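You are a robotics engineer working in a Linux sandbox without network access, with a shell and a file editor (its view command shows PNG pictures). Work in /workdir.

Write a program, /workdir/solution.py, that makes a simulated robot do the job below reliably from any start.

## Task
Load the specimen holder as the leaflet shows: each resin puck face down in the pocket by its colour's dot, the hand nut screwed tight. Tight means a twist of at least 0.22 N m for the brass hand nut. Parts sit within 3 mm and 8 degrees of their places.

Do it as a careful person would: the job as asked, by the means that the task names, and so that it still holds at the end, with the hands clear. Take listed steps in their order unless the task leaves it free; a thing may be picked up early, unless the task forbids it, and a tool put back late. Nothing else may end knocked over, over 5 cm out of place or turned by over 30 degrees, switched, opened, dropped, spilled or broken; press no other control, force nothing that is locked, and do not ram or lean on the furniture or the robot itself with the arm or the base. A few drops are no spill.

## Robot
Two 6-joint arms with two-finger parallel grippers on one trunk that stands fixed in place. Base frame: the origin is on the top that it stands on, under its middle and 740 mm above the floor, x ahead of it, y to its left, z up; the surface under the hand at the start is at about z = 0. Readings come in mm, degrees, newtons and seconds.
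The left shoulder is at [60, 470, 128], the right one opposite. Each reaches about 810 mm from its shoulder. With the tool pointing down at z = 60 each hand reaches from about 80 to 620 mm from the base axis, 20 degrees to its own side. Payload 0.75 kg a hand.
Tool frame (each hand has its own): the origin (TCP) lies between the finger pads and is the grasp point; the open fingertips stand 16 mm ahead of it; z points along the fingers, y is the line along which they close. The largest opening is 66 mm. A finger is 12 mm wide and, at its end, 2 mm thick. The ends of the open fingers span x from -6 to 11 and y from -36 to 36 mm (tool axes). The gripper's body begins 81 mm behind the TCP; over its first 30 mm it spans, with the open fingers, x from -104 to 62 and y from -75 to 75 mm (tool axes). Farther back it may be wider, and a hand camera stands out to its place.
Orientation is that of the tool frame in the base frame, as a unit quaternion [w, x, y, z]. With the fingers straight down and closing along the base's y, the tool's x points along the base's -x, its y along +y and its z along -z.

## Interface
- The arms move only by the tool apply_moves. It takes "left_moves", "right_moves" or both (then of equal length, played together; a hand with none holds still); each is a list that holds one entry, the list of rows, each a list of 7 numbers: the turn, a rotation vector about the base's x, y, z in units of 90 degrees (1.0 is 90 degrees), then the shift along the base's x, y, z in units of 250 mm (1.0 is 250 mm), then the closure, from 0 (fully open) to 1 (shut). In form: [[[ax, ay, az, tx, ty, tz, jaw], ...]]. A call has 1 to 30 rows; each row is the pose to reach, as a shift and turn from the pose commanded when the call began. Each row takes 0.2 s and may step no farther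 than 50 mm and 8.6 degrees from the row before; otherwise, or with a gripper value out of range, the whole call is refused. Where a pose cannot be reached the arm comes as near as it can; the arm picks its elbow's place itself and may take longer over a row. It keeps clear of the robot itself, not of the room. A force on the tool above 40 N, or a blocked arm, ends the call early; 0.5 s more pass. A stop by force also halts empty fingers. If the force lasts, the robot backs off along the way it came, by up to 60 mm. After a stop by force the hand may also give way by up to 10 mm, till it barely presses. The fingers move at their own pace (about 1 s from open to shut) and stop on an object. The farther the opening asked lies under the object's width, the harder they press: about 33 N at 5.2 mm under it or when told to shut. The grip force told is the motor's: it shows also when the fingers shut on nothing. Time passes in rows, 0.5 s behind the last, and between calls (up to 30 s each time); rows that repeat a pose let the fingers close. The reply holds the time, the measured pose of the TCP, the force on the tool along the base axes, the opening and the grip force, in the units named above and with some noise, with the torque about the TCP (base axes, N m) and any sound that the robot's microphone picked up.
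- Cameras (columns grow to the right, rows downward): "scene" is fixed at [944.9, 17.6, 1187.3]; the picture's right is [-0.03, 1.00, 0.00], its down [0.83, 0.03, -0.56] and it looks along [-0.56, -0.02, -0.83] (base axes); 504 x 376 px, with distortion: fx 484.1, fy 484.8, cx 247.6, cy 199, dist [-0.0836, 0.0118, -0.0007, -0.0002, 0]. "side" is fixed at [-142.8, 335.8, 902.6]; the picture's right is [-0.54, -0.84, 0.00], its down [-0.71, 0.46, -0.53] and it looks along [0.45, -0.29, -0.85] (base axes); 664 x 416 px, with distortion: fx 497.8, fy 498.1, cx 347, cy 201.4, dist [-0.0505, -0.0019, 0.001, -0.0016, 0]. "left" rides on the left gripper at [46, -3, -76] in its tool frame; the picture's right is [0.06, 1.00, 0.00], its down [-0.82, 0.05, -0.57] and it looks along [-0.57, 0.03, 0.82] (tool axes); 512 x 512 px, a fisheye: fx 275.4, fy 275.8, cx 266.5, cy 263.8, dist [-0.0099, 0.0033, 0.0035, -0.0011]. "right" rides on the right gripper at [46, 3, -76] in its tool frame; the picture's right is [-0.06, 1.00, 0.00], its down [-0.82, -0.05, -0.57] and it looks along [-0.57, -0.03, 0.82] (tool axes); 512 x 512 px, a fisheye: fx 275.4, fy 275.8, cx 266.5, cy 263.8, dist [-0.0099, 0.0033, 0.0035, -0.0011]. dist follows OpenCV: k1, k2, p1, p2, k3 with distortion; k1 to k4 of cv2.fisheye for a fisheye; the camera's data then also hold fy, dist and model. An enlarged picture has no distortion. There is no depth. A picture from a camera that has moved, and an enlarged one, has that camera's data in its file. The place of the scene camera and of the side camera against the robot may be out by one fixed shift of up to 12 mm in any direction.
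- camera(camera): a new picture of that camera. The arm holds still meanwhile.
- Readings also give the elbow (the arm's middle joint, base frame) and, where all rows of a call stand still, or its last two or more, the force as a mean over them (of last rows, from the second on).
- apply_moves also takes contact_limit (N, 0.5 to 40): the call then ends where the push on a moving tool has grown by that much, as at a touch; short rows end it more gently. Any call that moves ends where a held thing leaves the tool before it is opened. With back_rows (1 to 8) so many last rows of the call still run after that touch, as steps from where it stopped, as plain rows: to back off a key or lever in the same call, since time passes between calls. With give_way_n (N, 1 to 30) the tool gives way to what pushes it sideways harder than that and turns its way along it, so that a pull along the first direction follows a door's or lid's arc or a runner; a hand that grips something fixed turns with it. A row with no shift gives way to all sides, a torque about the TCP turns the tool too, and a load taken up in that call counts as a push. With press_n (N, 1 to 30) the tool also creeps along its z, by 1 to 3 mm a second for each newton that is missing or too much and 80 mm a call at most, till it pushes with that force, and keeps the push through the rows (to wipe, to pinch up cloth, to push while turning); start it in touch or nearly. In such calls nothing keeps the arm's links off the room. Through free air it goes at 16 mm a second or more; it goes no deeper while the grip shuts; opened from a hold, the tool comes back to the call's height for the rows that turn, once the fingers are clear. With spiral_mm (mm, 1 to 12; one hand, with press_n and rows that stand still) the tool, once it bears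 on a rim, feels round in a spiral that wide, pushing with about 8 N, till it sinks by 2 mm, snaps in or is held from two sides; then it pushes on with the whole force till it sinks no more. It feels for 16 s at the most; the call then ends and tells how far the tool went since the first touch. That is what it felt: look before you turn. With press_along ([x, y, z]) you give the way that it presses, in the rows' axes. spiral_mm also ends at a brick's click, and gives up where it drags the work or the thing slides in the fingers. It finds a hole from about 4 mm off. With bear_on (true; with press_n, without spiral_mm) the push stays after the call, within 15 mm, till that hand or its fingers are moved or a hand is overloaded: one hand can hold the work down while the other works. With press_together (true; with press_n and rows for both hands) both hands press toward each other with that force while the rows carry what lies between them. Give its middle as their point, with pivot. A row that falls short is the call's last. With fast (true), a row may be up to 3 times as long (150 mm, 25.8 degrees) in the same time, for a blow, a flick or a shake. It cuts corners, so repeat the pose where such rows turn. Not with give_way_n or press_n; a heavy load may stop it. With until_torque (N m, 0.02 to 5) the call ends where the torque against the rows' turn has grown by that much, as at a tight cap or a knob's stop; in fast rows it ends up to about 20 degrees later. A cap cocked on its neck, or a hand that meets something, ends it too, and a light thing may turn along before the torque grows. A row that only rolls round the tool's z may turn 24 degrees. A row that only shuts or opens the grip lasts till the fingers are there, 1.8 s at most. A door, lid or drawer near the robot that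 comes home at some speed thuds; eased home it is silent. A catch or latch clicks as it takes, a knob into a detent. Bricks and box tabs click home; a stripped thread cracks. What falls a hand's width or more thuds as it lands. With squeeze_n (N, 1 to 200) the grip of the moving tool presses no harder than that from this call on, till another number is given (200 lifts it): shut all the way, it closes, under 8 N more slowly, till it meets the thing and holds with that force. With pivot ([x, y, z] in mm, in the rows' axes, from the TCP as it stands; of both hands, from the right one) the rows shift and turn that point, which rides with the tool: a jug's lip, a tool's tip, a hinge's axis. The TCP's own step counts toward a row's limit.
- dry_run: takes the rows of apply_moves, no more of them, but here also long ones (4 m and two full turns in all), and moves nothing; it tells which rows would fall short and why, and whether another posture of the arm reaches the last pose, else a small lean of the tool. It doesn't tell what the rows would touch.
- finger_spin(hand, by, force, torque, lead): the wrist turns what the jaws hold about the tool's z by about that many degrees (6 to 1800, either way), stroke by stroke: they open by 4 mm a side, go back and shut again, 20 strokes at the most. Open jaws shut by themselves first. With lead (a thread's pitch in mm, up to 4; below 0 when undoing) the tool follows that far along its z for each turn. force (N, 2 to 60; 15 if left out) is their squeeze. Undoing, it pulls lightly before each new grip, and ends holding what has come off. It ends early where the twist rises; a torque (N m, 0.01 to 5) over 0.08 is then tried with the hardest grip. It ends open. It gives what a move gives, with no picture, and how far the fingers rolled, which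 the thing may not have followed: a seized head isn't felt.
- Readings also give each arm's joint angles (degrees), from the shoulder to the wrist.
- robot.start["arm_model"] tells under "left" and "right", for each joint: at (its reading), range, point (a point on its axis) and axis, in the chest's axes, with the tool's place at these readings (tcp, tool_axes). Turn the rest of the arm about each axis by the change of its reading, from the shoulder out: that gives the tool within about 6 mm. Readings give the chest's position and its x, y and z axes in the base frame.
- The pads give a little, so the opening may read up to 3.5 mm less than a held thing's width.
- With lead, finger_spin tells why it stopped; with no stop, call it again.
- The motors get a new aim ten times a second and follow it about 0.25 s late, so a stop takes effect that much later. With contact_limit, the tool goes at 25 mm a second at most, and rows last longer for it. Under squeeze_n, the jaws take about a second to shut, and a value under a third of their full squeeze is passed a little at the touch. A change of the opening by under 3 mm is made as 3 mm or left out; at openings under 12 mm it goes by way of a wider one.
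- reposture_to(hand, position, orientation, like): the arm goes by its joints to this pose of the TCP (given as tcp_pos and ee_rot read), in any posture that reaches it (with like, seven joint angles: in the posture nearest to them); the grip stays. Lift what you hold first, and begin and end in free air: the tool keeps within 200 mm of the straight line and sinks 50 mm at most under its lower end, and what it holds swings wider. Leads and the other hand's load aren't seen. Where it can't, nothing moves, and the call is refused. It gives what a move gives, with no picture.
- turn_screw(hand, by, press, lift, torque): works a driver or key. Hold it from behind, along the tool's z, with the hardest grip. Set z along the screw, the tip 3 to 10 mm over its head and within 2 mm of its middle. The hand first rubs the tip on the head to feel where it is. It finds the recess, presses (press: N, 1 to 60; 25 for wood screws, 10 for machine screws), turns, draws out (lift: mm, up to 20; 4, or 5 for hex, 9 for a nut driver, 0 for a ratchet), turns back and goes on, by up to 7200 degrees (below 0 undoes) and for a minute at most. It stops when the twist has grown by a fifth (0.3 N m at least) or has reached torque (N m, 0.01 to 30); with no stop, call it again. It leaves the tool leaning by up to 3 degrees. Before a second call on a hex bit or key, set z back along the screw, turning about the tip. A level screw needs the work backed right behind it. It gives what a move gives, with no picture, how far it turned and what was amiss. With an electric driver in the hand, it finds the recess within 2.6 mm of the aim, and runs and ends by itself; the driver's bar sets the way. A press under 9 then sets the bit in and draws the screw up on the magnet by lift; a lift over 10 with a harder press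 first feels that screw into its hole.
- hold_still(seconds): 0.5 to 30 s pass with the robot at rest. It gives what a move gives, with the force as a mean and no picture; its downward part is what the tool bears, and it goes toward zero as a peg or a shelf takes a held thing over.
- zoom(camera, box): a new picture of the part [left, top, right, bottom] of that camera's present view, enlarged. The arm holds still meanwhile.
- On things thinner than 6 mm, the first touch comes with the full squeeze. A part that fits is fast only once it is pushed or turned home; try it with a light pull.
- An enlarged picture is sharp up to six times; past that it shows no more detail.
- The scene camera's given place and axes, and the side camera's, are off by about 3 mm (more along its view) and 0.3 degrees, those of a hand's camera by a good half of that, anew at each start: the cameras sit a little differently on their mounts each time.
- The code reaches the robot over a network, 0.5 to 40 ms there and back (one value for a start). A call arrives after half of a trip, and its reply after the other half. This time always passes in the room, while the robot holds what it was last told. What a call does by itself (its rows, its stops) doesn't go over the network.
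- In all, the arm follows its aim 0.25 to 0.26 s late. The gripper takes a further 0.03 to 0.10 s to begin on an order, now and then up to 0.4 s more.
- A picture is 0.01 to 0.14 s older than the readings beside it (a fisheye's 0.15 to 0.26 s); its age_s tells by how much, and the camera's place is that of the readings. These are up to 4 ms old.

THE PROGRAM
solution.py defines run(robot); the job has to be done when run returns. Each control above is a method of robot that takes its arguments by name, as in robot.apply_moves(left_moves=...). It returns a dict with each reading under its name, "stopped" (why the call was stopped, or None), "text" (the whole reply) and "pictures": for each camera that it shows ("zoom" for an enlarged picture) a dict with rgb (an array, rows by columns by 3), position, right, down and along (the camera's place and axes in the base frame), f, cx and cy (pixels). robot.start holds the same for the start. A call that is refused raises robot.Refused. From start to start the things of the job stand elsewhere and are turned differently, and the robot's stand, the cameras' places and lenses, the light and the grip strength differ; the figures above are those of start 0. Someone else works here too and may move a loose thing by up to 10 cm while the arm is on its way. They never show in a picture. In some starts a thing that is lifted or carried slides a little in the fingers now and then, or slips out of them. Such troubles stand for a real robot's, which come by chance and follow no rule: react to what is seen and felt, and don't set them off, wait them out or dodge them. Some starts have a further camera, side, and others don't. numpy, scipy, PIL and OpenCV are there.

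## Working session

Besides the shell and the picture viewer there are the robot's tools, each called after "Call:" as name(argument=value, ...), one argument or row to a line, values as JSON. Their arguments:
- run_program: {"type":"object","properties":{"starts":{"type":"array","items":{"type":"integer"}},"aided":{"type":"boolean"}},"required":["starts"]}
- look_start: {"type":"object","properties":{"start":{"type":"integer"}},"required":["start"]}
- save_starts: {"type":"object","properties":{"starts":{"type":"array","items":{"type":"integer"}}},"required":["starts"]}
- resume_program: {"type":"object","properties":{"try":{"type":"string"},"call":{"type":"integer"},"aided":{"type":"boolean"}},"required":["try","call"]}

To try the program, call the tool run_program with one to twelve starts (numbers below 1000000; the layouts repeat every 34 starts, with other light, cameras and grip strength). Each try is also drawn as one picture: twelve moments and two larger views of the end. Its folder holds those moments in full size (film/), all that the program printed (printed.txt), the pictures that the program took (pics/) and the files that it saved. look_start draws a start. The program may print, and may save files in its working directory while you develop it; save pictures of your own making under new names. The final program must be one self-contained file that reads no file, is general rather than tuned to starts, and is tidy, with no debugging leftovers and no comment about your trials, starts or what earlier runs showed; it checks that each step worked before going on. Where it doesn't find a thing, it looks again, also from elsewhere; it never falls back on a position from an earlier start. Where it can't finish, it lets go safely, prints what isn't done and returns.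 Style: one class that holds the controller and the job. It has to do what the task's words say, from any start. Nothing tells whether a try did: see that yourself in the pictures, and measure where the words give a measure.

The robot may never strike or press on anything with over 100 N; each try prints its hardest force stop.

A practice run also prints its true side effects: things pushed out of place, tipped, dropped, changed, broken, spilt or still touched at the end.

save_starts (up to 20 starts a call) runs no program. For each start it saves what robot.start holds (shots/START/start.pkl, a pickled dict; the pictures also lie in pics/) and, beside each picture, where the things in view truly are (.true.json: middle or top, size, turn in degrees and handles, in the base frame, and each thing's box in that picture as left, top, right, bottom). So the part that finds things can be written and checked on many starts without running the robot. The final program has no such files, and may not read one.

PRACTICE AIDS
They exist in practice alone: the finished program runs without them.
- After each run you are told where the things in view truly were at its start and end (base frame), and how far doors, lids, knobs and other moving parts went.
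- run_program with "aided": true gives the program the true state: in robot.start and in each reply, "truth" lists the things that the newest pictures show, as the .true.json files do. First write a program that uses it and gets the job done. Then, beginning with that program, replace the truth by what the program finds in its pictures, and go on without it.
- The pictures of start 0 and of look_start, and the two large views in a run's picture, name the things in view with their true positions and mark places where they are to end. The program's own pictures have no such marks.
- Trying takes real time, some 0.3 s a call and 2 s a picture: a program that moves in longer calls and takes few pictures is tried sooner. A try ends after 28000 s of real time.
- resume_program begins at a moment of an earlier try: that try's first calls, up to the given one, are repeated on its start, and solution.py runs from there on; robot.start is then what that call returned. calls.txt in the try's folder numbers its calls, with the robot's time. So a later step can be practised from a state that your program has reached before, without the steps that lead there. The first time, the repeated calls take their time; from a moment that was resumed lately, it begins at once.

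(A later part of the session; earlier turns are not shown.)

```bash
cd /workdir; ls; wc -l src/*.py dev/prog.py; cat dev/wrap.py; cat solution.py
```

```text
dev
pics
runs
shots
solution.py
src
start0
tools
v
   200 src/a_geometry.py
   150 src/b_shapes.py
   161 src/c_pictures.py
   127 src/d_class.py
   151 src/e_fit.py
   214 src/e_gind.py
   210 src/f_motion.py
   120 src/g_plan.py
   391 src/h_job.py
  1724 dev/prog.py
  3448 total
import os; os.environ['OMP_NUM_THREADS']='1'; os.environ['OPENBLAS_NUM_THREADS']='1'
import sys,pickle,time,traceback,copy; sys.path[:0]=['/workdir/dev','/workdir/tools']
from prog import *
cv2.setNumThreads(1)
np.set_printoptions(precision=1,suppress=True,linewidth=170)
try: START=int(os.getcwd().split('start')[-1].split('_')[0])
except Exception: START=0
def overlay(J,v,scale=1,names=None,extra=()):
    im=cv2.resize(v.rgb[...,::-1],None,fx=scale,fy=scale,interpolation=cv2.INTER_CUBIC)
    for c in cv2.findContours(v.clear,cv2.RETR_LIST,cv2.CHAIN_APPROX_SIMPLE)[0]: cv2.polylines(im,[(c*scale).astype(int)],True,(0,120,0))
    for n,f,p in [(n,t.form,t.pose) for n,t in J.things.items() if t.kind not in('hand','trunk','leaflet') and (names is None or n in names)]+list(extra):
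        m=Loader.measure(J,n,f,p,v,1)
        if m:
            for u in (m.pixels+.5)*scale-.5: cv2.circle(im,(int(round(u[0])),int(round(u[1]))),1,(255,0,255),-1)
    return im
class Logged(Loader):
    def __init__(s,robot,limit=2400):
        import faulthandler; s.wd=open('watchdog.txt','w'); faulthandler.dump_traceback_later(limit,exit=True,file=s.wd)
        s.logf=open('log.stream','wb'); pickle.dump(('start',{},robot.start),s.logf); s.n=0; s.txt=open('dbg.txt','w',buffering=1); s.tr=s.last=None; super().__init__(robot)
    def call(s,c,**kw):
        s.n+=1
        try: r=super().call(c,**kw)
        except Exception as e: s.say('REFUSED',c,e); raise
        pickle.dump((c,kw,r),s.logf); s.logf.flush()
        if r.get('stopped') and 'until_torque' not in kw: s.say('STOPPED',c,r['stopped'])
        for k in r:
            if 'sound' in k or 'heard' in k: s.say('SOUND',k,r[k])
        return r
    def say(s,*a): print('[%d t%.0f cpu%.0f]'%(s.n,s.reading['time'],time.process_time()),*a,file=s.txt)
    def state(s):
        d={k:v for k,v in vars(s).items() if k not in('robot','logf','wd','txt','tr','reading')}
        d['things']={n:Record(**{**vars(t),'form':None}) for n,t in s.things.items()}
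        d['reading']={k:v for k,v in s.reading.items() if k not in('pictures','arm_model')}
        return d
    def save(s,tag=''):
        os.makedirs('st',exist_ok=True); pickle.dump(s.state(),open('st/%04d%s.pkl'%(s.n,tag),'wb'))
    def restore(s,f):
        d=pickle.load(open(f,'rb')); vars(s).update(d)
        for t in s.things.values(): t.form=SHAPES[t.kind]
    def picture(s,*a,**k):
        v=super().picture(*a,**k); v.n=s.n; return v
    def draw(s,name,pose,views,tag):
        os.makedirs('ov',exist_ok=True)
        for v in views: cv2.imwrite('ov/%04d_%s_%s.jpg'%(v.n,name.replace(' ',''),tag),overlay(s,v,names=[],extra=[(name,SHAPES[kind_of(name)],pose)]))
    def dump(s,tag,*a):
        os.makedirs('st',exist_ok=True); pickle.dump((s.state(),a),open('st/%04d_%s.pkl'%(s.n,tag),'wb'))
    def survey(s):
        super().survey(); s.say('survey',*[s.arms[h].error for h in HANDS])
        for n in LARGE: t=s.things[n]; s.say('   ',n,t.pose[:3,3],'yaw %.0f'%yaw_of(t.pose))
        s.save()
    def work_on(s,name):
        s.say('== work_on',name); s.save(); return super().work_on(name)
    def track(s,name,views):
        old=s.things[name].pose.copy(); s.last=None; ok=super().track(name,views); f=s.last
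        s.say('track',name,ok,'q%.2f sh%.2f'%(f.quality,f.share),to_twist(inv(old)@f.pose)); (len(views)<5 and (f.quality<.65 or name not in s.seated)) and s.draw(name,f.pose,views,'track'); return ok
    def fit(s,*a,**k):
        s.last=super().fit(*a,**k); return s.last
    def refit(s,name,pose,views,*a):
        s.dump('refit',name,pose,views,*a); f=super().refit(name,pose,views,*a); s.last=None
        s.say('refit',name,'q%.2f sh%.2f'%(f.quality,f.share),f.pose[:3,3]-pose[:3,3],to_twist(inv(pose)@f.pose)[3:],'T%.1f'%tilt_of(f.pose)); (f.quality<.7 or name in LARGE) and s.draw(name,f.pose,views,'refit'); return f
    def find_small(s,name,views,area):
        close=len(views)<5
        if close: s.dump('exam',name,views,area)
        f=super().find_small(name,views,area); s.last=None
        if hasattr(f,'pose'):
            c=carry(f.pose,[form_of(name).middle])[0]
            s.say('find',name,'n%d m%.2f q%.2f'%(len(views),f.merit,f.quality),c-area.mean(0).tolist().__add__([s.middle(name)[2]]) if close else c,'T%.0f'%tilt_of(f.pose),'face %.1f'%s.face_evidence(name,f.pose,s.facing(views,c)) if name in PUCKS else '')
            if close: s.draw(name,f.pose,views,'exam')
        else: s.say('find',name,'nothing')
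        return f
    def find_large(s,name,views,area):
        s.dump('large',name,views,area); ok=super().find_large(name,views,area); s.say('find_large',name,ok,s.things[name].pose[:3,3],'T%.1f'%tilt_of(s.things[name].pose)); return ok
    def find_loose_things(s,views):
        s.dump('loose',views); super().find_loose_things(views)
    def recover(s,name,again):
        s.say('SETBACK',name,sys.exc_info()[1])
        try: super().recover(name,again)
        except Setback as e: s.say('SETBACK in recover',e); raise
    def roll(s,hand,angle,pace,**k):
        st=super().roll(hand,angle,pace,**k); r=s.reading
        if pace<20: s.say('roll','J6 %.0f'%s.joints(hand)[5],s.tool(hand)[:3,3],'Mz',r[hand+'_wrist_torque'][2],r[hand+'_opening'],'STOP' if st else '')
        return st
    def height_in_place(s,name,views,*a):
        h=super().height_in_place(name,views,*a)
        if s.last is not False and norm(s.things[name].pose[:2,3]-s.things['base'].pose[:2,3])<80: s.say('in place',name,'%.1f'%h)
        return h
    def plan(s,name):
        m=super().plan(name); L=lambda T:'%.0f(%+.0f)'%(lean_of(T),-np.degrees(np.arcsin(T[2,0])))
        s.say('plan',m.hand,'final' if m.final else 'rest %s'%m.place.tool[:3,3],'cost %.1f (%.1f %.1f)'%(m.cost,m.pick.cost,m.place.cost),'lean',L(m.pick.tool),L(m.place.tool),'open',m.pick.opening,m.place.opening); return m
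    def nudge(s,hand,tw):
        super().nudge(hand,tw)
        if s.tr is not None: s.tr[1].append(np.r_[s.miss(hand,s.tr[0]),tw[2],s.reading[hand+'_force']])
    def lower(s,hand,target,*a,**k):
        s.tr=(target,[np.r_[s.miss(hand,target),0,s.reading[hand+'_force']]])
        try: h=super().lower(hand,target,*a,**k)
        finally:
            tr=np.array(s.tr[1]); s.tr=None; open('lower.txt','a').write('[%d] %s %s %s\n%s\n'%(s.n,hand,a,k,tr))
        s.say('lower',a,k,'n%d'%len(tr),'end %.1f'%h,tr[-1][:6]); return h
    def set_fingers(s,hand,o):
        r=super().set_fingers(hand,o)
        if o==0: s.say('shut',r,s.reading[hand+'_gripper_force'])
        return r
def resumed(robot,files,cls=Logged,limit=2400):
    for f in files:
        d=pickle.load(open(f,'rb'))
        if abs(d['reading']['time']-robot.start['time'])<3 and norm(np.subtract(d['reading']['right_tcp_pos'],robot.start['right_tcp_pos']))<5:
            first=pickle.load(open(f.split('/st/')[0]+'/log.stream','rb'))[2]
            J=cls(Record(start=first),limit); J.robot=robot; J.restore(f)
            if 'left_tcp_pos' in robot.start: J.reading=robot.start
            J.say('resumed',f); return J
    raise RuntimeError('no state')

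def main(J):
    try: J.load()
    except Exception: J.say(traceback.format_exc())
    try: J.finish()
    except Exception: J.say(traceback.format_exc())
    J.say('END',[n for st in STAGES for n in st if n not in J.seated])
import sys; sys.path[:0]=['/workdir/dev']
from wrap import *
class T(Logged):
    def tell(s,hand,*a):
        r=s.reading; s.say(*a,'J6 %.1f'%s.joints(hand)[5],'tcp',s.tool(hand)[:3,3],'F',r[hand+'_force'],'M',r[hand+'_wrist_torque'],r[hand+'_opening'],r[hand+'_gripper_force'])
    def screw(s,hand):
        arm=s.arms[hand]; seat=s.goals('nut')[0]; grip=shift(z=10)@DOWN@shift(z=-8); turned=0
        s.nudge(hand,np.array([0,0,-3,0,0,0.]))
        arm.held=None
        for k in range(13):
            b=s.joints(hand)[5]
            st=s.roll(hand,135,9.5,until_torque=0.25); turned+=s.joints(hand)[5]-b
            s.tell(hand,'stroke',k,'turned %.0f'%turned,st)
            if st and turned>1500: break
            s.set_fingers(hand,50); s.roll(hand,-135,23); s.tell(hand,'  back')
            s.things['nut'].pose=shift(z=max(0,9-turned/240))@seat
            if k%3==0:
                v=[s.picture(hand,s.middle('nut')-[0,0,15],90)]; s.track('plate',v); s.refit('nut',s.things['nut'].pose,v,2,3); seat=s.goals('nut')[0]
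            target=spun_like(s.things['nut'].pose@grip,s.tool(hand))
            for _ in range(3):
                m=s.miss(hand,target); s.say('   miss',m)
                if norm(m[:2])<1.2 and abs(m[2])<2.5: break
                s.nudge(hand,np.r_[0.7*m[:3],0.3*m[3:]])
            s.set_fingers(hand,0); s.tell(hand,'  shut')
        for k in range(10):
            st=s.roll(hand,inverse(hand,arm.command)[5]+1.5,1); s.tell(hand,'push',inverse(hand,arm.command)[5],st)
            if abs(s.reading[hand+'_wrist_torque'][2])>0.6: break
        s.set_fingers(hand,50); s.tell(hand,'open')
        for k in range(3): s.roll(hand,inverse(hand,arm.command)[5]+1.5,1); s.tell(hand,'free')
        s.rise(hand,HOVER)
def run(robot):
    J=resumed(robot,['/workdir/runs/015_start3/st/0687.pkl','/workdir/runs/015_start8/st/0556.pkl'],T,1200)
    try:
        J.work_on('nut')
    except Exception: J.say(traceback.format_exc())
```

```bash
cd /workdir; cat src/d_class.py src/f_motion.py
```

```text
# ------------------------------------------------------------------ the controller and the job

BENCH = np.array([[100.0, -500.0], [540.0, 500.0]])
LARGE = {"base": 0.0, "disc": BOARD_TOP, "plate": BOARD_TOP}

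# Spread of an arm's unknown errors: joint zeros, the camera's seat, the foot's height and tilt.
ERROR_SPREAD = np.array([0.8, 0.6, 0.6, 2.5, 2.5, 2.5, 1.2, 1.2, 1.8, 0.15, 0.15, 0.15, 1, 0.25, 0.25])


# Survey poses of the left hand, mirrored for the right: x, y, z, yaw, lean ahead, lean aside.
SURVEY = [(340, 240, 215, 0, -10, 0), (400, 270, 180, 50, -15, 0), (330, 170, 130, -25, 10, 15),
          (330, 30, 190, -40, -5, 0), (290, 50, 170, -120, 5, 0), (230, 210, 190, -135, -15, 0),
          (260, 310, 170, -80, 0, 0), (330, 330, 200, 20, 10, 0)]
REST = {hand: shift(270, 440 * side, 250) @ DOWN for hand, side in SIDE.items()}


# Where the middle of a picture lies in the tool frame: for a close look, a wider one and one from afar.
CLOSE, WIDER, AFAR = np.array([[-26.0, 0, 78], [-56, 0, 148], [-205, 0, 135]])

PINS = ("first pin", "second pin", "third pin")
PUCKS = tuple(colour + " puck" for colour in COLOURS)
SMALL = PUCKS + ("nut",) + PINS
STAGES = (("disc",), PUCKS, PINS, ("plate",), ("nut",))

# For each kind of part: its width in the fingers, the heights at which it can be gripped, how far
# the tool may lean from its axis to put it in, how far it slides in, and the slants to set it down at.
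HANDLING = {
    "disc": Record(width=30, heights=(17.5, 20), lean=45, entry=63, slants=(0,)),
    "plate": Record(width=30, heights=(13.5, 16), lean=45, entry=39, slants=(0,)),
    "puck": Record(width=30, heights=(17.5, 20, 12, 6.5), lean=35, entry=10, slants=(0, 12, 24, 90, 180)),
    "pin": Record(width=12, heights=(27,), lean=60, entry=9, slants=(0, 90)),
    "nut": Record(width=36, heights=(10,), lean=35, entry=19, slants=(0, 12, 24, 90, 180)),
}
AROUND = turn("z", np.arange(0, 360, 15))
GAPS = np.array([9, 5.5, 3.5])
HOVER = 45.0
CONTACT = 6.5
TURNS_AT_A_PART = 10

# The nut's grip for screwing, the last joint's swing to each side, and the twists in N m at which
# a stroke stops, at which tightening ends, and from which on the nut counts as tight.
SCREW_GRIP = shift(z=10) @ DOWN @ shift(z=-8)
STROKE = 135.0
STROKE_STOP, FULL_TWIST, TIGHT = 0.25, 0.4, 0.3


def kind_of(name):
    return name.split()[-1]


def form_of(name):
    return SHAPES[kind_of(name)]


def colour_of(name):
    return name.split()[0] if name in PUCKS else "brass"


class Setback(Exception):
    """A step that did not work out this time."""


class Loader:
    def __init__(self, robot):
        self.robot = robot
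        self.reading = robot.start
        self.things = {}
        self.seated = ["base"]
        self.pockets = {}
        self.turns = Counter()
        self.scans = 0
        self.arms = {}
        for hand in HANDS:
            picture = robot.start["pictures"][hand]
            self.arms[hand] = Record(
                mount=inv(self.read_pose(hand)) @ self.picture_pose(picture), lens=lens_of(picture),
                size=len(picture["rgb"]), white=np.zeros(3, np.float32), error=np.zeros(len(ERROR_SPREAD)),
                command=self.read_pose(hand), closure=0.0, held=None, grip=None, source=None)
            self.add(hand, "hand", self.tool(hand))
        self.add("trunk", "trunk", np.eye(4))

    # -------------------------------------------------------------- where the hands and cameras are

    def read_pose(self, hand):
        w, x, y, z = self.reading[hand + "_ee_rot"]
        return pose_of(Rotation.from_quat([x, y, z, w]), self.reading[hand + "_tcp_pos"])

    @staticmethod
    def picture_pose(picture):
        axes = np.column_stack([picture["right"], picture["down"], picture["along"]])
        return pose_of(Rotation.from_matrix(axes), picture["position"])

    def stand(self, hand):
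        """Where the arm's foot truly is against where it is meant to be."""
        z, roll, pitch = self.arms[hand].error[12:]
        return twisted(np.eye(4), np.array([0, 0, z, roll, pitch, 0]), SHOULDER[hand])

    def true_pose(self, hand, joints):
        return self.stand(hand) @ forward(hand, joints + self.arms[hand].error[:6])

    def joints_for(self, hand, pose):
        """The joint readings at which the tool truly has this pose."""
        return inverse(hand, inv(self.stand(hand)) @ pose) - self.arms[hand].error[:6]

    def joints(self, hand):
        return inverse(hand, self.read_pose(hand))

    def tool(self, hand):
        return self.true_pose(hand, self.joints(hand))

    def camera_seat(self, hand):
        return self.arms[hand].mount @ from_twist(self.arms[hand].error[6:12])

    def eye(self, view):
        return self.true_pose(view.hand, view.joints) @ self.camera_seat(view.hand)

    def make_view(self, hand, picture):
        tool = self.picture_pose(picture) @ inv(self.arms[hand].mount)
        view = Record(hand=hand, rgb=picture["rgb"], joints=inverse(hand, tool),
                      mount=self.camera_seat(hand), **vars(lens_of(picture)))
        view.clear = clear_pixels(view, self.reading[hand + "_opening"])
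        return view

    def pixels(self, view, points):
        return to_pixels(view, carry(inv(self.eye(view)), points))

    # -------------------------------------------------------------- moving

    def call(self, control, **arguments):
        try:
            reply = getattr(self.robot, control)(**arguments)
        except self.robot.Refused as refusal:
            raise Setback(f"{control} was refused: {refusal}") from None
        if "left_tcp_pos" in reply:
            self.reading = reply
            for hand, arm in self.arms.items():
                self.things[hand].pose = self.tool(hand)
                if arm.held:
                    self.things[arm.held].pose = self.things[hand].pose @ arm.grip
        return reply

    def resync(self, hand):
        """Command the pose that the hand has, so that its command is known."""
        joints = self.joints(hand)
        command = forward(hand, joints - friction_lag(joints).mean(0))
        x, y, z, w = Rotation.from_matrix(command[:3, :3]).as_quat().tolist()
        self.call("reposture_to", hand=hand, position=command[:3, 3].tolist(), orientation=[w, x, y, z],
                  like=list(self.reading[hand + "_joint angles"]))
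        self.arms[hand].command = command

    def rows(self, hand, poses):
        arm = self.arms[hand]
        turns = Rotation.from_matrix(poses[:, :3, :3] @ arm.command[:3, :3].T).as_rotvec(degrees=True)
        shifts = poses[:, :3, 3] - arm.command[:3, 3]
        return {hand + "_moves": [np.column_stack([turns / 90, shifts / 250,
                                                   np.full(len(poses), arm.closure)]).tolist()]}

    def send(self, hand, commands, **limits):
        """Play joint commands. A move that is stopped or falls short raises Setback."""
        arm = self.arms[hand]
        commands = np.vstack([inverse(hand, arm.command), commands])
        for _ in range(6):
            poses = forward(hand, commands)
            steps = to_twist(inv(poses[:-1]) @ poses[1:])
            long = np.flatnonzero((norm(steps[:, :3], axis=1) > 48) | (norm(steps[:, 3:], axis=1) > 8.3))
            if not len(long):
                break
            commands = np.insert(commands, long + 1, (commands[long] + commands[long + 1]) / 2, axis=0)
        for batch in np.array_split(poses[1:], (len(poses) + 28) // 30):
            reply = self.call("apply_moves", **self.rows(hand, batch), **limits)
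            arm.command = batch[-1]
            trouble = reply["stopped"] or next((key for key in reply if "out of reach" in key), None)
            if trouble:
                arm.command = self.read_pose(hand)
                self.resync(hand)
                raise Setback(f"the {hand} hand stopped: {trouble}")

    def follow(self, hand, path):
        """Lead the joints along a path, commanding ahead of each by what its friction holds back."""
        before = np.vstack([self.joints(hand)] * 2 + [path])[:-2]
        sense = np.clip((path - before) / 0.03, -1, 1)
        rising, falling = np.moveaxis(friction_lag(path), 1, 0)
        commands = path - rising * (1 + sense) / 2 - falling * (1 - sense) / 2
        self.send(hand, np.vstack([commands, commands[-1]]))

    def crowding(self, hand, tools, opening, but=(), wish=3.0):
        """For each tool pose, a cost that grows where the hand and its load have less room than wished."""
        arm = self.arms[hand]
        points = hand_points(round(opening))
        need = 1 + 0.06 * (FINGER[0, 0] - points[:, 2])
        if arm.held and wish > 10:
            load = carry(arm.grip, self.things[arm.held].form.cloud[::6])
            points, need = np.vstack([points, load]), np.r_[need, np.ones(len(load))]
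        points = carry(tools, points)
        slack = np.minimum(self.room(points, (hand, arm.held, *but)), points[..., 2]) - need
        return (0.06 * (2 + need) * ramp(slack / (wish + 1.5 * need), 1, 0) ** 2).sum(-1) + 1000 * (slack.min(-1) < 0)

    def travel(self, hand, target):
        """Swing the arm to a tool pose, in an arc that is high enough to clear everything."""
        start, end = self.joints(hand), self.joints_for(hand, target)

        def arc(hop, count):
            share = shares(count)[:, None]
            return start + (end - start) * eased(share) - np.sin(np.pi * share) * [0, hop, 0, 0, 0, 0]

        opening = self.reading[hand + "_opening"]
        hop = min((1, 4, 8, 14, 22), key=lambda hop: hop / 4 + self.crowding(
            hand, self.true_pose(hand, arc(hop, 20)), opening, wish=35).sum())
        poses = forward(hand, np.vstack([start, arc(hop, 20)]))
        steps = to_twist(inv(poses[:-1]) @ poses[1:])
        pace = np.maximum(norm(steps[:, :3], axis=1) / 40, norm(steps[:, 3:], axis=1) / 8).max()
        self.follow(hand, arc(hop, int(20 * pace) + 3))

    def rise(self, hand, height):
        """Go straight up by the height, or as far as the arm reaches."""
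        path = self.joints_for(hand, shift(z=height * eased(shares(int(height / 9) + 2))) @ self.tool(hand))
        within = path[:, 2] > 24
        if within.any():
            self.follow(hand, path[within])

    def miss(self, hand, target):
        """The twist, in the base's axes, that takes the fingertips to where the target pose has them."""
        tips = shift(z=FINGER[0, 0] + 6 * bool(self.arms[hand].held))
        now, target = self.tool(hand) @ tips, target @ tips
        turning = Rotation.from_matrix(target[:3, :3] @ now[:3, :3].T).as_rotvec(degrees=True)
        return np.r_[target[:3, 3] - now[:3, 3], turning]

    def nudge(self, hand, twist):
        """Move the command by a twist about the fingertips, in the base's axes."""
        now = self.tool(hand)
        tips = carry(now, [[0, 0, FINGER[0, 0]]])[0]
        step = self.joints_for(hand, twisted(np.eye(4), twist, tips) @ now) - self.joints(hand)
        count = int(norm(twist[:3]) / 6) + 1
        self.send(hand, inverse(hand, self.arms[hand].command) + step * shares(count)[:, None])

    def lower(self, hand, target, entry=0.0, guided=False):
        """Go straight down to the target, lining up before coming within the entry height of it.

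        A guided tool is left to its guide below that height. The hand never backs up on the way,
        which keeps its joints on one side of their friction. Gives the height at which the tool
        ended, which is above zero where something held it up.
        """
        miss = self.miss(hand, target)
        if -miss[2] > entry + 24:
            heights = -miss[2] + (miss[2] + entry + 18) * shares(int(-miss[2] - entry) // 8 + 1)
            self.follow(hand, self.joints_for(hand, shift(z=heights) @ target))
            miss = self.miss(hand, target)
        touched = np.inf
        for _ in range(70):
            height = -miss[2]
            push = self.reading[hand + "_force"][2] * (height < entry + 12)
            if push > CONTACT and (touched - height < 0.6 or push > 2 * CONTACT):
                self.nudge(hand, np.array([0, 0, 6, 0, 0, 0]))
                return height
            if height < 1:
                break
            inside = height < entry - 1.5
            drop = min(0.6 * height + 0.4, 5 if inside else 3 if norm(miss[:2]) < 0.9 or height > entry + 9 else 1)
            drop, touched = (1.5, height) if push > CONTACT else (drop, np.inf)
            gain = 0.0 if guided and inside else 0.5
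            self.nudge(hand, np.r_[gain * deadened(miss[:2], 0.35), -drop, 0.3 * deadened(miss[3:], 0.6)])
            miss = self.miss(hand, target)
        return -miss[2]

    def roll(self, hand, angle, pace, **limits):
        """Turn only the last joint, to the angle at so many degrees a row; tells what stopped it."""
        arm = self.arms[hand]
        by = angle - inverse(hand, arm.command)[5]
        rows = np.outer(by * shares(int(abs(by) / pace) + 1), np.r_[arm.command[:3, 2] / 90, 0, 0, 0, 0])
        rows[:, 6] = arm.closure
        stopped = self.call("apply_moves", **{hand + "_moves": [rows.tolist()]}, **limits)["stopped"]
        arm.command = self.read_pose(hand) if stopped else arm.command @ turn("z", by)
        return stopped

    def set_fingers(self, hand, opening):
        """Open the fingers to so many mm, or with 0 shut them; gives the opening reached."""
        arm = self.arms[hand]
        closure = float(np.clip(1 - opening / FULL_OPENING, 0, 1))
        if closure != arm.closure:
            arm.closure = closure
            self.send(hand, [inverse(hand, arm.command)] * 3)
        return self.reading[hand + "_opening"]

    def park(self, hand):
        if norm(self.miss(hand, REST[hand])[:3]) > 40:
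            self.travel(hand, REST[hand])

    # -------------------------------------------------------------- looking

    def picture(self, hand, centre=(0, 0, 0), radius=np.inf):
        """A picture of a ball in the room by the hand's camera, enlarged unless the ball is large."""
        lens, size = self.arms[hand].lens, self.arms[hand].size
        seen = carry(inv(self.tool(hand) @ self.camera_seat(hand)), [centre])[0]
        half = max(lens.focal[0] * np.arctan(radius / norm(seen)), size / 12)
        if half > 0.36 * size:
            return self.make_view(hand, self.call("camera", camera=hand)["pictures"][hand])
        middle = np.clip(to_pixels(lens, seen), half, size - half)
        box = [int(value) for value in np.r_[middle - half, middle + half]]
        return self.make_view(hand, self.call("zoom", camera=hand, box=box)["pictures"]["zoom"])

    def look(self, hand, centre, radius, count=2, aim=CLOSE):
        """Yield pictures of a ball in the room from directions that differ."""
        if not self.arms[hand].held:
            self.set_fingers(hand, FULL_OPENING)
        leans = np.array([turn("y", -ahead) @ turn("x", aside) for ahead in (-12, 0, 12, 27) for aside in (-25, 0, 25)])
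        tools = (shift(*centre) @ AROUND[:, None] @ leans @ DOWN @ shift(*-aim)).reshape(-1, 4, 4)
        rays = unit((tools @ self.arms[hand].mount)[:, :3, 3] - centre)
        joints = self.joints_for(hand, tools)
        cost = strain(hand, joints) + ((rays[:, 2] - 0.74) / 0.08) ** 2 + (lean_of(tools) / 25) ** 2
        likely = cost < 25
        cost[likely] += self.crowding(hand, tools[likely], FULL_OPENING, wish=30)
        for _ in range(count):
            best = np.argmin(cost + abs(joints - self.joints(hand)).max(1) / 40)
            if cost[best] > 500 or not likely[best]:
                break
            self.travel(hand, tools[best])
            yield self.picture(hand, centre, radius)
            cost += 25 * ramp(rays @ rays[best], 0.55, 1)

    def scan(self):
        """Wide pictures of the bench by both hands, each time from somewhat other places."""
        swing = 30 * np.sin(2 * self.scans)
        self.scans += 1
        views = []
        for hand, side in SIDE.items():
            self.park(OTHER[hand])
            self.set_fingers(hand, FULL_OPENING)
            for x, y, z, yaw, ahead, aside in SURVEY:
                tool = (shift(x - abs(swing), side * (y + swing), z + abs(swing)) @ turn("z", side * (yaw + swing))
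                        @ turn("y", -ahead) @ turn("x", side * aside) @ DOWN)
                if np.isfinite(strain(hand, self.joints_for(hand, tool))):
                    self.travel(hand, tool)
                    views.append(self.picture(hand))
            self.park(hand)
        return views
```

```bash
cd /workdir; cat src/h_job.py
```

```text
    # -------------------------------------------------------------- keeping track of things

    def survey(self):
        """Look over the bench with both hands, calibrate the arms and find all the things."""
        for hand in HANDS:
            self.resync(hand)
        for _ in range(3):
            views = self.scan()
            if self.find_holder_parts(views):
                self.set_white(views)
                self.pockets = self.read_dots(views)
                self.find_loose_things(views)
                return
            for name in LARGE:
                self.things.pop(name, None)
        raise Setback("the levelling plate, the disc and the pressure plate are not all to be seen")

    def find_holder_parts(self, views):
        """Find the large parts and calibrate the arms by them; tells whether that went well."""
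        sightings = []
        for view in views:
            new = [found for name in LARGE if (found := self.sight(name, view, True))]
            if new:
                sightings += new
                self.calibrate(sightings)
        if any(name not in self.things for name in LARGE):
            return False
        for name in LARGE:
            self.resolve_turn(name, views)
        sightings = [found for view, name in product(views, LARGE) if (found := self.sight(name, view, False))]
        counts = Counter(key for found in sightings for key in (found.name, found.view.hand))
        if min(counts[name] for name in LARGE) < 2 or min(counts[hand] for hand in HANDS) < 5:
            return False
        self.calibrate(sightings)
        return True

    def find_loose_things(self, views):
        """Bring the places of the boards, the leaflet and the small parts not yet loaded up to date."""
        self.find_boards(views)
        self.find_leaflet(views)
        for name in SMALL:
            if name in self.things and name not in self.seated:
                if self.examine(name, [self.things[name].pose], views).merit < 0.55:
                    del self.things[name]
        for name in SMALL:
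            if name not in self.things and (found := self.find_small(name, views, BENCH)).merit > 0.35:
                self.add(name, kind_of(name), found.pose)

    def review(self):
        """Look over the bench anew, as things may have been moved or dropped."""
        views = self.scan()
        for name in LARGE:
            if (name == self.anchor() or name not in self.seated) and not self.track(name, views):
                self.find_large(name, views, BENCH)
        self.find_loose_things(views)

    def middle(self, name):
        thing = self.things[name]
        return carry(thing.pose, [thing.form.middle])[0]

    def nearer_hand(self, point):
        return min(HANDS, key=lambda hand: norm(point - SHOULDER[hand]))

    def shift_thing(self, name, pose):
        """Give a thing a new pose; what is loaded moves with the holder."""
        change = pose @ inv(self.things[name].pose)
        for other in self.seated if name in self.seated else [name]:
            self.things[other].pose = change @ self.things[other].pose

    def anchor(self):
        """The uppermost large part of the holder."""
        return [name for name in self.seated if name in LARGE][-1]

    def track(self, name, views):
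        """Refit a large part; tells whether the views show it about where it was."""
        thing = self.things[name]
        if name in self.seated:
            pose, spread = levelled(thing.pose, thing.pose[2, 3]), [3, 3, 1, 0.3, 0.3, 2]
        else:
            pose, spread = thing.pose, [3, 3, 2, 1.5, 1.5, 2]
        found = self.fit(name, thing.form, pose, views, spread, (5, 4, 3, 2, 1.5, 1))
        if found.quality > 0.55:
            self.shift_thing(name, found.pose)
        return found.quality > 0.55

    def look_over(self, name):
        """Two pictures of the whole of a large part."""
        hand = self.nearer_hand(self.middle(name))
        self.park(OTHER[hand])
        views = list(self.look(hand, self.middle(name), 110, aim=WIDER))
        if not self.track(name, views):
            raise Setback(f"the {name} is no longer where it was")
        return views

    def locate(self, name):
        """Look closely at a part to find just how it lies; gives the pictures."""
        if name not in self.things:
            raise Setback("it is not to be seen")
        if name in LARGE:
            return self.look_over(name)
        thing, centre = self.things[name], self.middle(name)
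        hand = self.nearer_hand(centre)
        self.park(OTHER[hand])
        views = []
        for view in self.look(hand, centre, 50, 4):
            views.append(view)
            if len(views) >= (2 if tilt_of(thing.pose) < 10 else 3):
                found = self.find_small(name, views, centre[:2] + np.array([[-25], [25]]))
                if found.merit > (0.5 if len(views) == 4 else 0.65):
                    thing.pose = found.pose
                    return views
        raise Setback("it is no longer where it was")

    def refit(self, name, pose, views, spread, lean):
        """Fit a part that is within about the spread and the lean of the pose."""
        spin = lean if name in LARGE else 0.01
        return self.fit(name, form_of(name), pose, views, [spread] * 3 + [lean, lean, spin], (4, 3, 2, 1.5, 1, 0.8), 0.3)

    # -------------------------------------------------------------- taking and putting

    def holder_of(self, name):
        return next((hand for hand, arm in self.arms.items() if arm.held == name), None)

    def has_grip(self, hand, name):
        return -5 < self.reading[hand + "_opening"] - HANDLING[kind_of(name)].width < 2

    def shut_on(self, hand, name):
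        self.set_fingers(hand, 0)
        if not self.has_grip(hand, name):
            raise Setback("the fingers did not close on it as they should")

    def pick(self, name, move):
        hand, arm, thing = move.hand, self.arms[move.hand], self.things[name]
        self.park(OTHER[hand])
        self.set_fingers(hand, FULL_OPENING)
        self.travel(hand, shift(z=HOVER) @ move.pick.tool)
        view = self.picture(hand, self.middle(name), thing.form.solids[0].radius + 25)
        found = self.refit(name, thing.pose, [view], 1.0, 0.5)
        moved = found.pose[:3, 3] - thing.pose[:3, 3]
        if found.quality < 0.5 or norm(moved) > 6:
            raise Setback("it is no longer where it was")
        thing.pose = found.pose
        self.set_fingers(hand, move.pick.opening)
        if self.lower(hand, shift(*moved) @ move.pick.tool, entry=15) > 3.5:
            raise Setback("the fingers did not get down beside it")
        self.shut_on(hand, name)
        arm.held, arm.source, arm.grip = name, thing.pose, inv(self.tool(hand)) @ thing.pose
        arm.grip[1, 3] -= carry(arm.grip, [[0, 0, HANDLING[thing.kind].heights[0]]])[0, 1]
        on_stud = norm(thing.pose[:2, 3] - self.things["base"].pose[:2, 3]) < 10
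        self.rise(hand, STUD_TOP + 20 - thing.pose[2, 3] if on_stud else HOVER)
        if not self.has_grip(hand, name):
            raise Setback("it slipped out of the fingers")

    def let_go(self, hand, opening):
        self.arms[hand].held = None
        self.set_fingers(hand, opening)
        self.rise(hand, HOVER)

    def set_down(self, hand):
        """Put what a hand holds on a free place, as upright as the grip allows."""
        arm = self.arms[hand]
        places, costs = self.rests(arm.held)
        stance = self.stance(hand, arm.held, places @ inv(arm.grip), HOVER, [arm.held], costs)
        if not stance:
            raise Setback("the hand cannot set it down")
        self.travel(hand, shift(z=HOVER) @ stance.tool)
        self.lower(hand, shift(z=-2) @ stance.tool, entry=18, guided=True)
        self.let_go(hand, stance.opening)

    def gauge(self, hand, name):
        """Measure the holder and the part in the hand in the same pictures; false if the holder has moved."""
        arm, thing, anchor = self.arms[hand], self.things[name], self.anchor()
        watcher = OTHER[hand] if name in LARGE else hand
        if not self.has_grip(hand, name):
            raise Setback("it slipped out of the fingers")
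        if name in LARGE:
            views = list(self.look(watcher, (self.middle(name) + self.middle(anchor)) / 2, 135, aim=AFAR))
        else:
            views = [self.picture(hand, self.middle(name) - [0, 0, 10], 65)]
        if not self.track(anchor, views):
            centre = self.middle(anchor)
            views = list(self.look(watcher, centre, np.inf, aim=AFAR))
            if not (views and self.find_large(anchor, views, centre[:2] + np.array([[-130], [130]]))):
                raise Setback("the holder is not to be seen")
            return False
        found = self.refit(name, thing.pose, views, 2.0, 3.0)
        if found.quality < 0.65:
            tips = np.array([0, 0, FINGER[0, 0] - 4])
            slid = [shift(z=-sunk) @ twisted(self.tool(hand), np.array([0, 0, 0, 0, swung, 0]), tips) @ arm.grip
                    for sunk, swung in product((0, 4, 8), (0, -10, 10, -20, 20))]
            found = max((self.refit(name, pose, views, 2.0, 3.0) for pose in slid), key=lambda fit: fit.quality)
        if found.quality < 0.45:
            raise Setback("it does not sit in the fingers as it should")
        arm.grip, thing.pose = inv(self.tool(hand)) @ found.pose, found.pose
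        return True

    def line_up(self, hand, name):
        """Bring the held part over its goal; gives the stance that puts it in."""
        arm, hover = self.arms[hand], self.hover_over(name)
        for _ in range(4):
            stance = self.stance(hand, name, self.turned_goals(name) @ inv(arm.grip), hover)
            if not stance:
                break
            self.travel(hand, shift(z=hover) @ stance.tool)
            if self.gauge(hand, name):
                stance.tool = self.turned_goals(name)[stance.index] @ inv(arm.grip)
                miss = self.miss(hand, stance.tool)
                if norm(miss[:2]) < 10 and norm(miss[3:]) < 7:
                    return stance
        raise Setback("the hand cannot bring it over its place")

    def insert(self, hand, name):
        arm, entry = self.arms[hand], HANDLING[kind_of(name)].entry
        stance = self.line_up(hand, name)
        for _ in range(3):
            if name not in LARGE:
                self.lower(hand, shift(z=entry + 12) @ self.turned_goals(name)[stance.index] @ inv(arm.grip))
                if not self.gauge(hand, name):
                    break
            height = self.lower(hand, self.turned_goals(name)[stance.index] @ inv(arm.grip), entry, guided=True)
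            if height < 3 + THREAD * (name == "nut"):
                return self.let_go(hand, stance.opening)
            self.rise(hand, entry + 24 - height)
            if name in LARGE and not self.gauge(hand, name):
                break
        raise Setback("it does not go in")

    # -------------------------------------------------------------- the nut

    def tighten(self, hand):
        """Turn on in small steps till the twist is full; tells whether the nut is tight."""
        twist = 0.0
        for _ in range(7):
            self.roll(hand, inverse(hand, self.arms[hand].command)[5] + 3, 1)
            twist = self.reading[hand + "_wrist_torque"][2]
            if twist > FULL_TWIST:
                break
        return twist > TIGHT

    def screw_down(self):
        """Run the nut down the stud, stroke by stroke, till it is tight; gives the hand that did it."""
        nut, seat = self.things["nut"], self.goals("nut")[0]
        hand, opening = self.nearer_hand(seat[:3, 3]), HANDLING["nut"].width + 15
        self.park(OTHER[hand])
        self.set_fingers(hand, opening)
        height = nut.pose[2, 3] - seat[2, 3]
        target = shift(z=height) @ levelled(seat, seat[2, 3]) @ SCREW_GRIP
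        target = target @ turn("z", -STROKE - self.joints_for(hand, target)[5])
        self.travel(hand, shift(z=28) @ target)
        self.lower(hand, target, entry=15)
        for _ in range(int((THREAD + 6) / PITCH * 180 / STROKE)):
            self.shut_on(hand, "nut")
            stopped = self.roll(hand, STROKE, 9.5, until_torque=STROKE_STOP)
            if stopped and self.tighten(hand):
                self.set_fingers(hand, FULL_OPENING)
                self.resync(hand)
                self.rise(hand, HOVER)
                return hand
            target[:2, 3] = (target[:2, 3] + self.tool(hand)[:2, 3]) / 2
            target[2, 3] = max(target[2, 3] - PITCH * STROKE / 180, (seat @ SCREW_GRIP)[2, 3])
            self.set_fingers(hand, opening)
            self.roll(hand, -STROKE, 23)
            for _ in range(3):
                miss = self.miss(hand, target)
                if norm(miss[:2]) < 1.5 and abs(miss[2]) < 3:
                    break
                self.nudge(hand, 0.5 * miss)
        raise Setback("it does not get tight")

    # -------------------------------------------------------------- the job

    def height_in_place(self, name, views, height=0.0):
        """How far above its goal the views show a part; infinite unless it stands straight over it."""
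        top = shift(z=form_of(name).cloud[:, 2].max())

        def offsets(pose):
            return to_twist(inv(self.goals(name) @ top) @ pose @ top) * [1, 1, 1, 1, 1, name in LARGE]

        nearest = np.argmin(norm(offsets(self.things[name].pose)[:, [0, 1, 5]], axis=1))
        if norm(offsets(self.things[name].pose)[nearest, :2]) > 10:
            return np.inf
        self.track(self.anchor(), views)
        found = self.refit(name, shift(z=height) @ self.goals(name)[nearest], views, 2.0, 3.0)
        off = offsets(found.pose)[nearest]
        if (found.quality < 0.55 or norm(off[:2]) > 2.8 or norm(off[3:]) > 5
                or name in PUCKS and self.face_evidence(name, found.pose, views) < 0):
            return np.inf
        self.things[name].pose = shift(z=off[2] * (abs(off[2]) > 2.5)) @ self.goals(name)[nearest]
        return off[2]

    def confirm(self, name, views):
        """Count a part as loaded if the views show it in its place; the nut is screwed down first.

        Tells whether the part needs no more carrying.
        """
        if name == "nut":
            height = np.clip(self.things[name].pose[2, 3] - self.goals(name)[0][2, 3], 0, THREAD)
            if self.height_in_place(name, views, height) > THREAD + 4:
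                return False
            views = [self.picture(self.screw_down(), self.goals(name)[0][:3, 3], 90)]
        if abs(self.height_in_place(name, views)) < 2.5:
            self.seated.append(name)
        return name in self.seated or name == "nut"

    def inspect(self):
        """Check all pucks and pins before they are covered; what is amiss counts as loose again."""
        views = self.look_over("disc")
        for name in PUCKS + PINS:
            self.seated.remove(name)
            self.confirm(name, views)
        return all(name in self.seated for name in PUCKS + PINS)

    def work_on(self, name):
        """Take a part one step on: into its place, or into a posture from which it can go there."""
        hand = self.holder_of(name)
        if not hand:
            if name == "plate" and not self.turns[name] and not self.inspect():
                return
            if self.confirm(name, self.locate(name)):
                return
            move = self.plan(name)
            hand = move.hand
            self.pick(name, move)
            if not move.final:
                return self.set_down(hand)
        self.insert(hand, name)
        self.park(OTHER[hand])
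        self.set_fingers(hand, FULL_OPENING)
        self.confirm(name, [self.picture(hand, self.middle(name), 130 if name in LARGE else 70)])

    def withdraw(self):
        """Get both hands up from among the things; fingers that hold nothing open first."""
        for hand, arm in self.arms.items():
            if arm.held and not self.has_grip(hand, arm.held):
                arm.held = None
            if not arm.held and arm.closure == 1:
                self.set_fingers(hand, self.reading[hand + "_opening"] + 10)
            lowest = carry(self.tool(hand), hand_points(FULL_OPENING))[:, 2].min()
            if arm.held:
                lowest = min(lowest, carry(self.things[arm.held].pose, form_of(arm.held).cloud)[:, 2].min())
            if lowest < STUD_TOP + 10:
                self.rise(hand, STUD_TOP + 20 - lowest)

    def recover(self, name, again):
        """After a setback: try once more with the same grip, else put the part down and look anew."""
        self.withdraw()
        if self.holder_of(name) and again:
            self.set_down(self.holder_of(name))
        if not self.holder_of(name):
            self.review()

    def next_part(self):
        """What is in a hand, else of the first unfinished step the part least tried and most awry."""
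        for stage in STAGES:
            if loose := [name for name in stage if name not in self.seated]:
                return min(loose, key=lambda name: (not self.holder_of(name), self.turns[name] // 2,
                                                    -tilt_of(self.things[name].pose) if name in self.things else 1))

    def load(self):
        self.survey()
        while (name := self.next_part()) and self.turns[name] < TURNS_AT_A_PART:
            again = bool(self.holder_of(name))
            try:
                self.work_on(name)
            except Setback as setback:
                print(f"{name}: {setback}")
                with suppress(Setback):
                    self.recover(name, again)
            self.turns[name] += 1

    def finish(self):
        """Put down what is still held, clear the hands and tell what is not done."""
        for hand, arm in self.arms.items():
            with suppress(Setback):
                self.withdraw()
                if arm.held:
                    self.set_down(hand)
                self.park(hand)
        missing = [name for stage in STAGES for name in stage if name not in self.seated]
        print("Not done: " + ", ".join(missing) if missing else "The holder is loaded and the nut is tight.")


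def run(robot):
    loader = Loader(robot)
    try:
        loader.load()
    except Setback as setback:
        print(f"Stopped: {setback}")
    finally:
        loader.finish()
```

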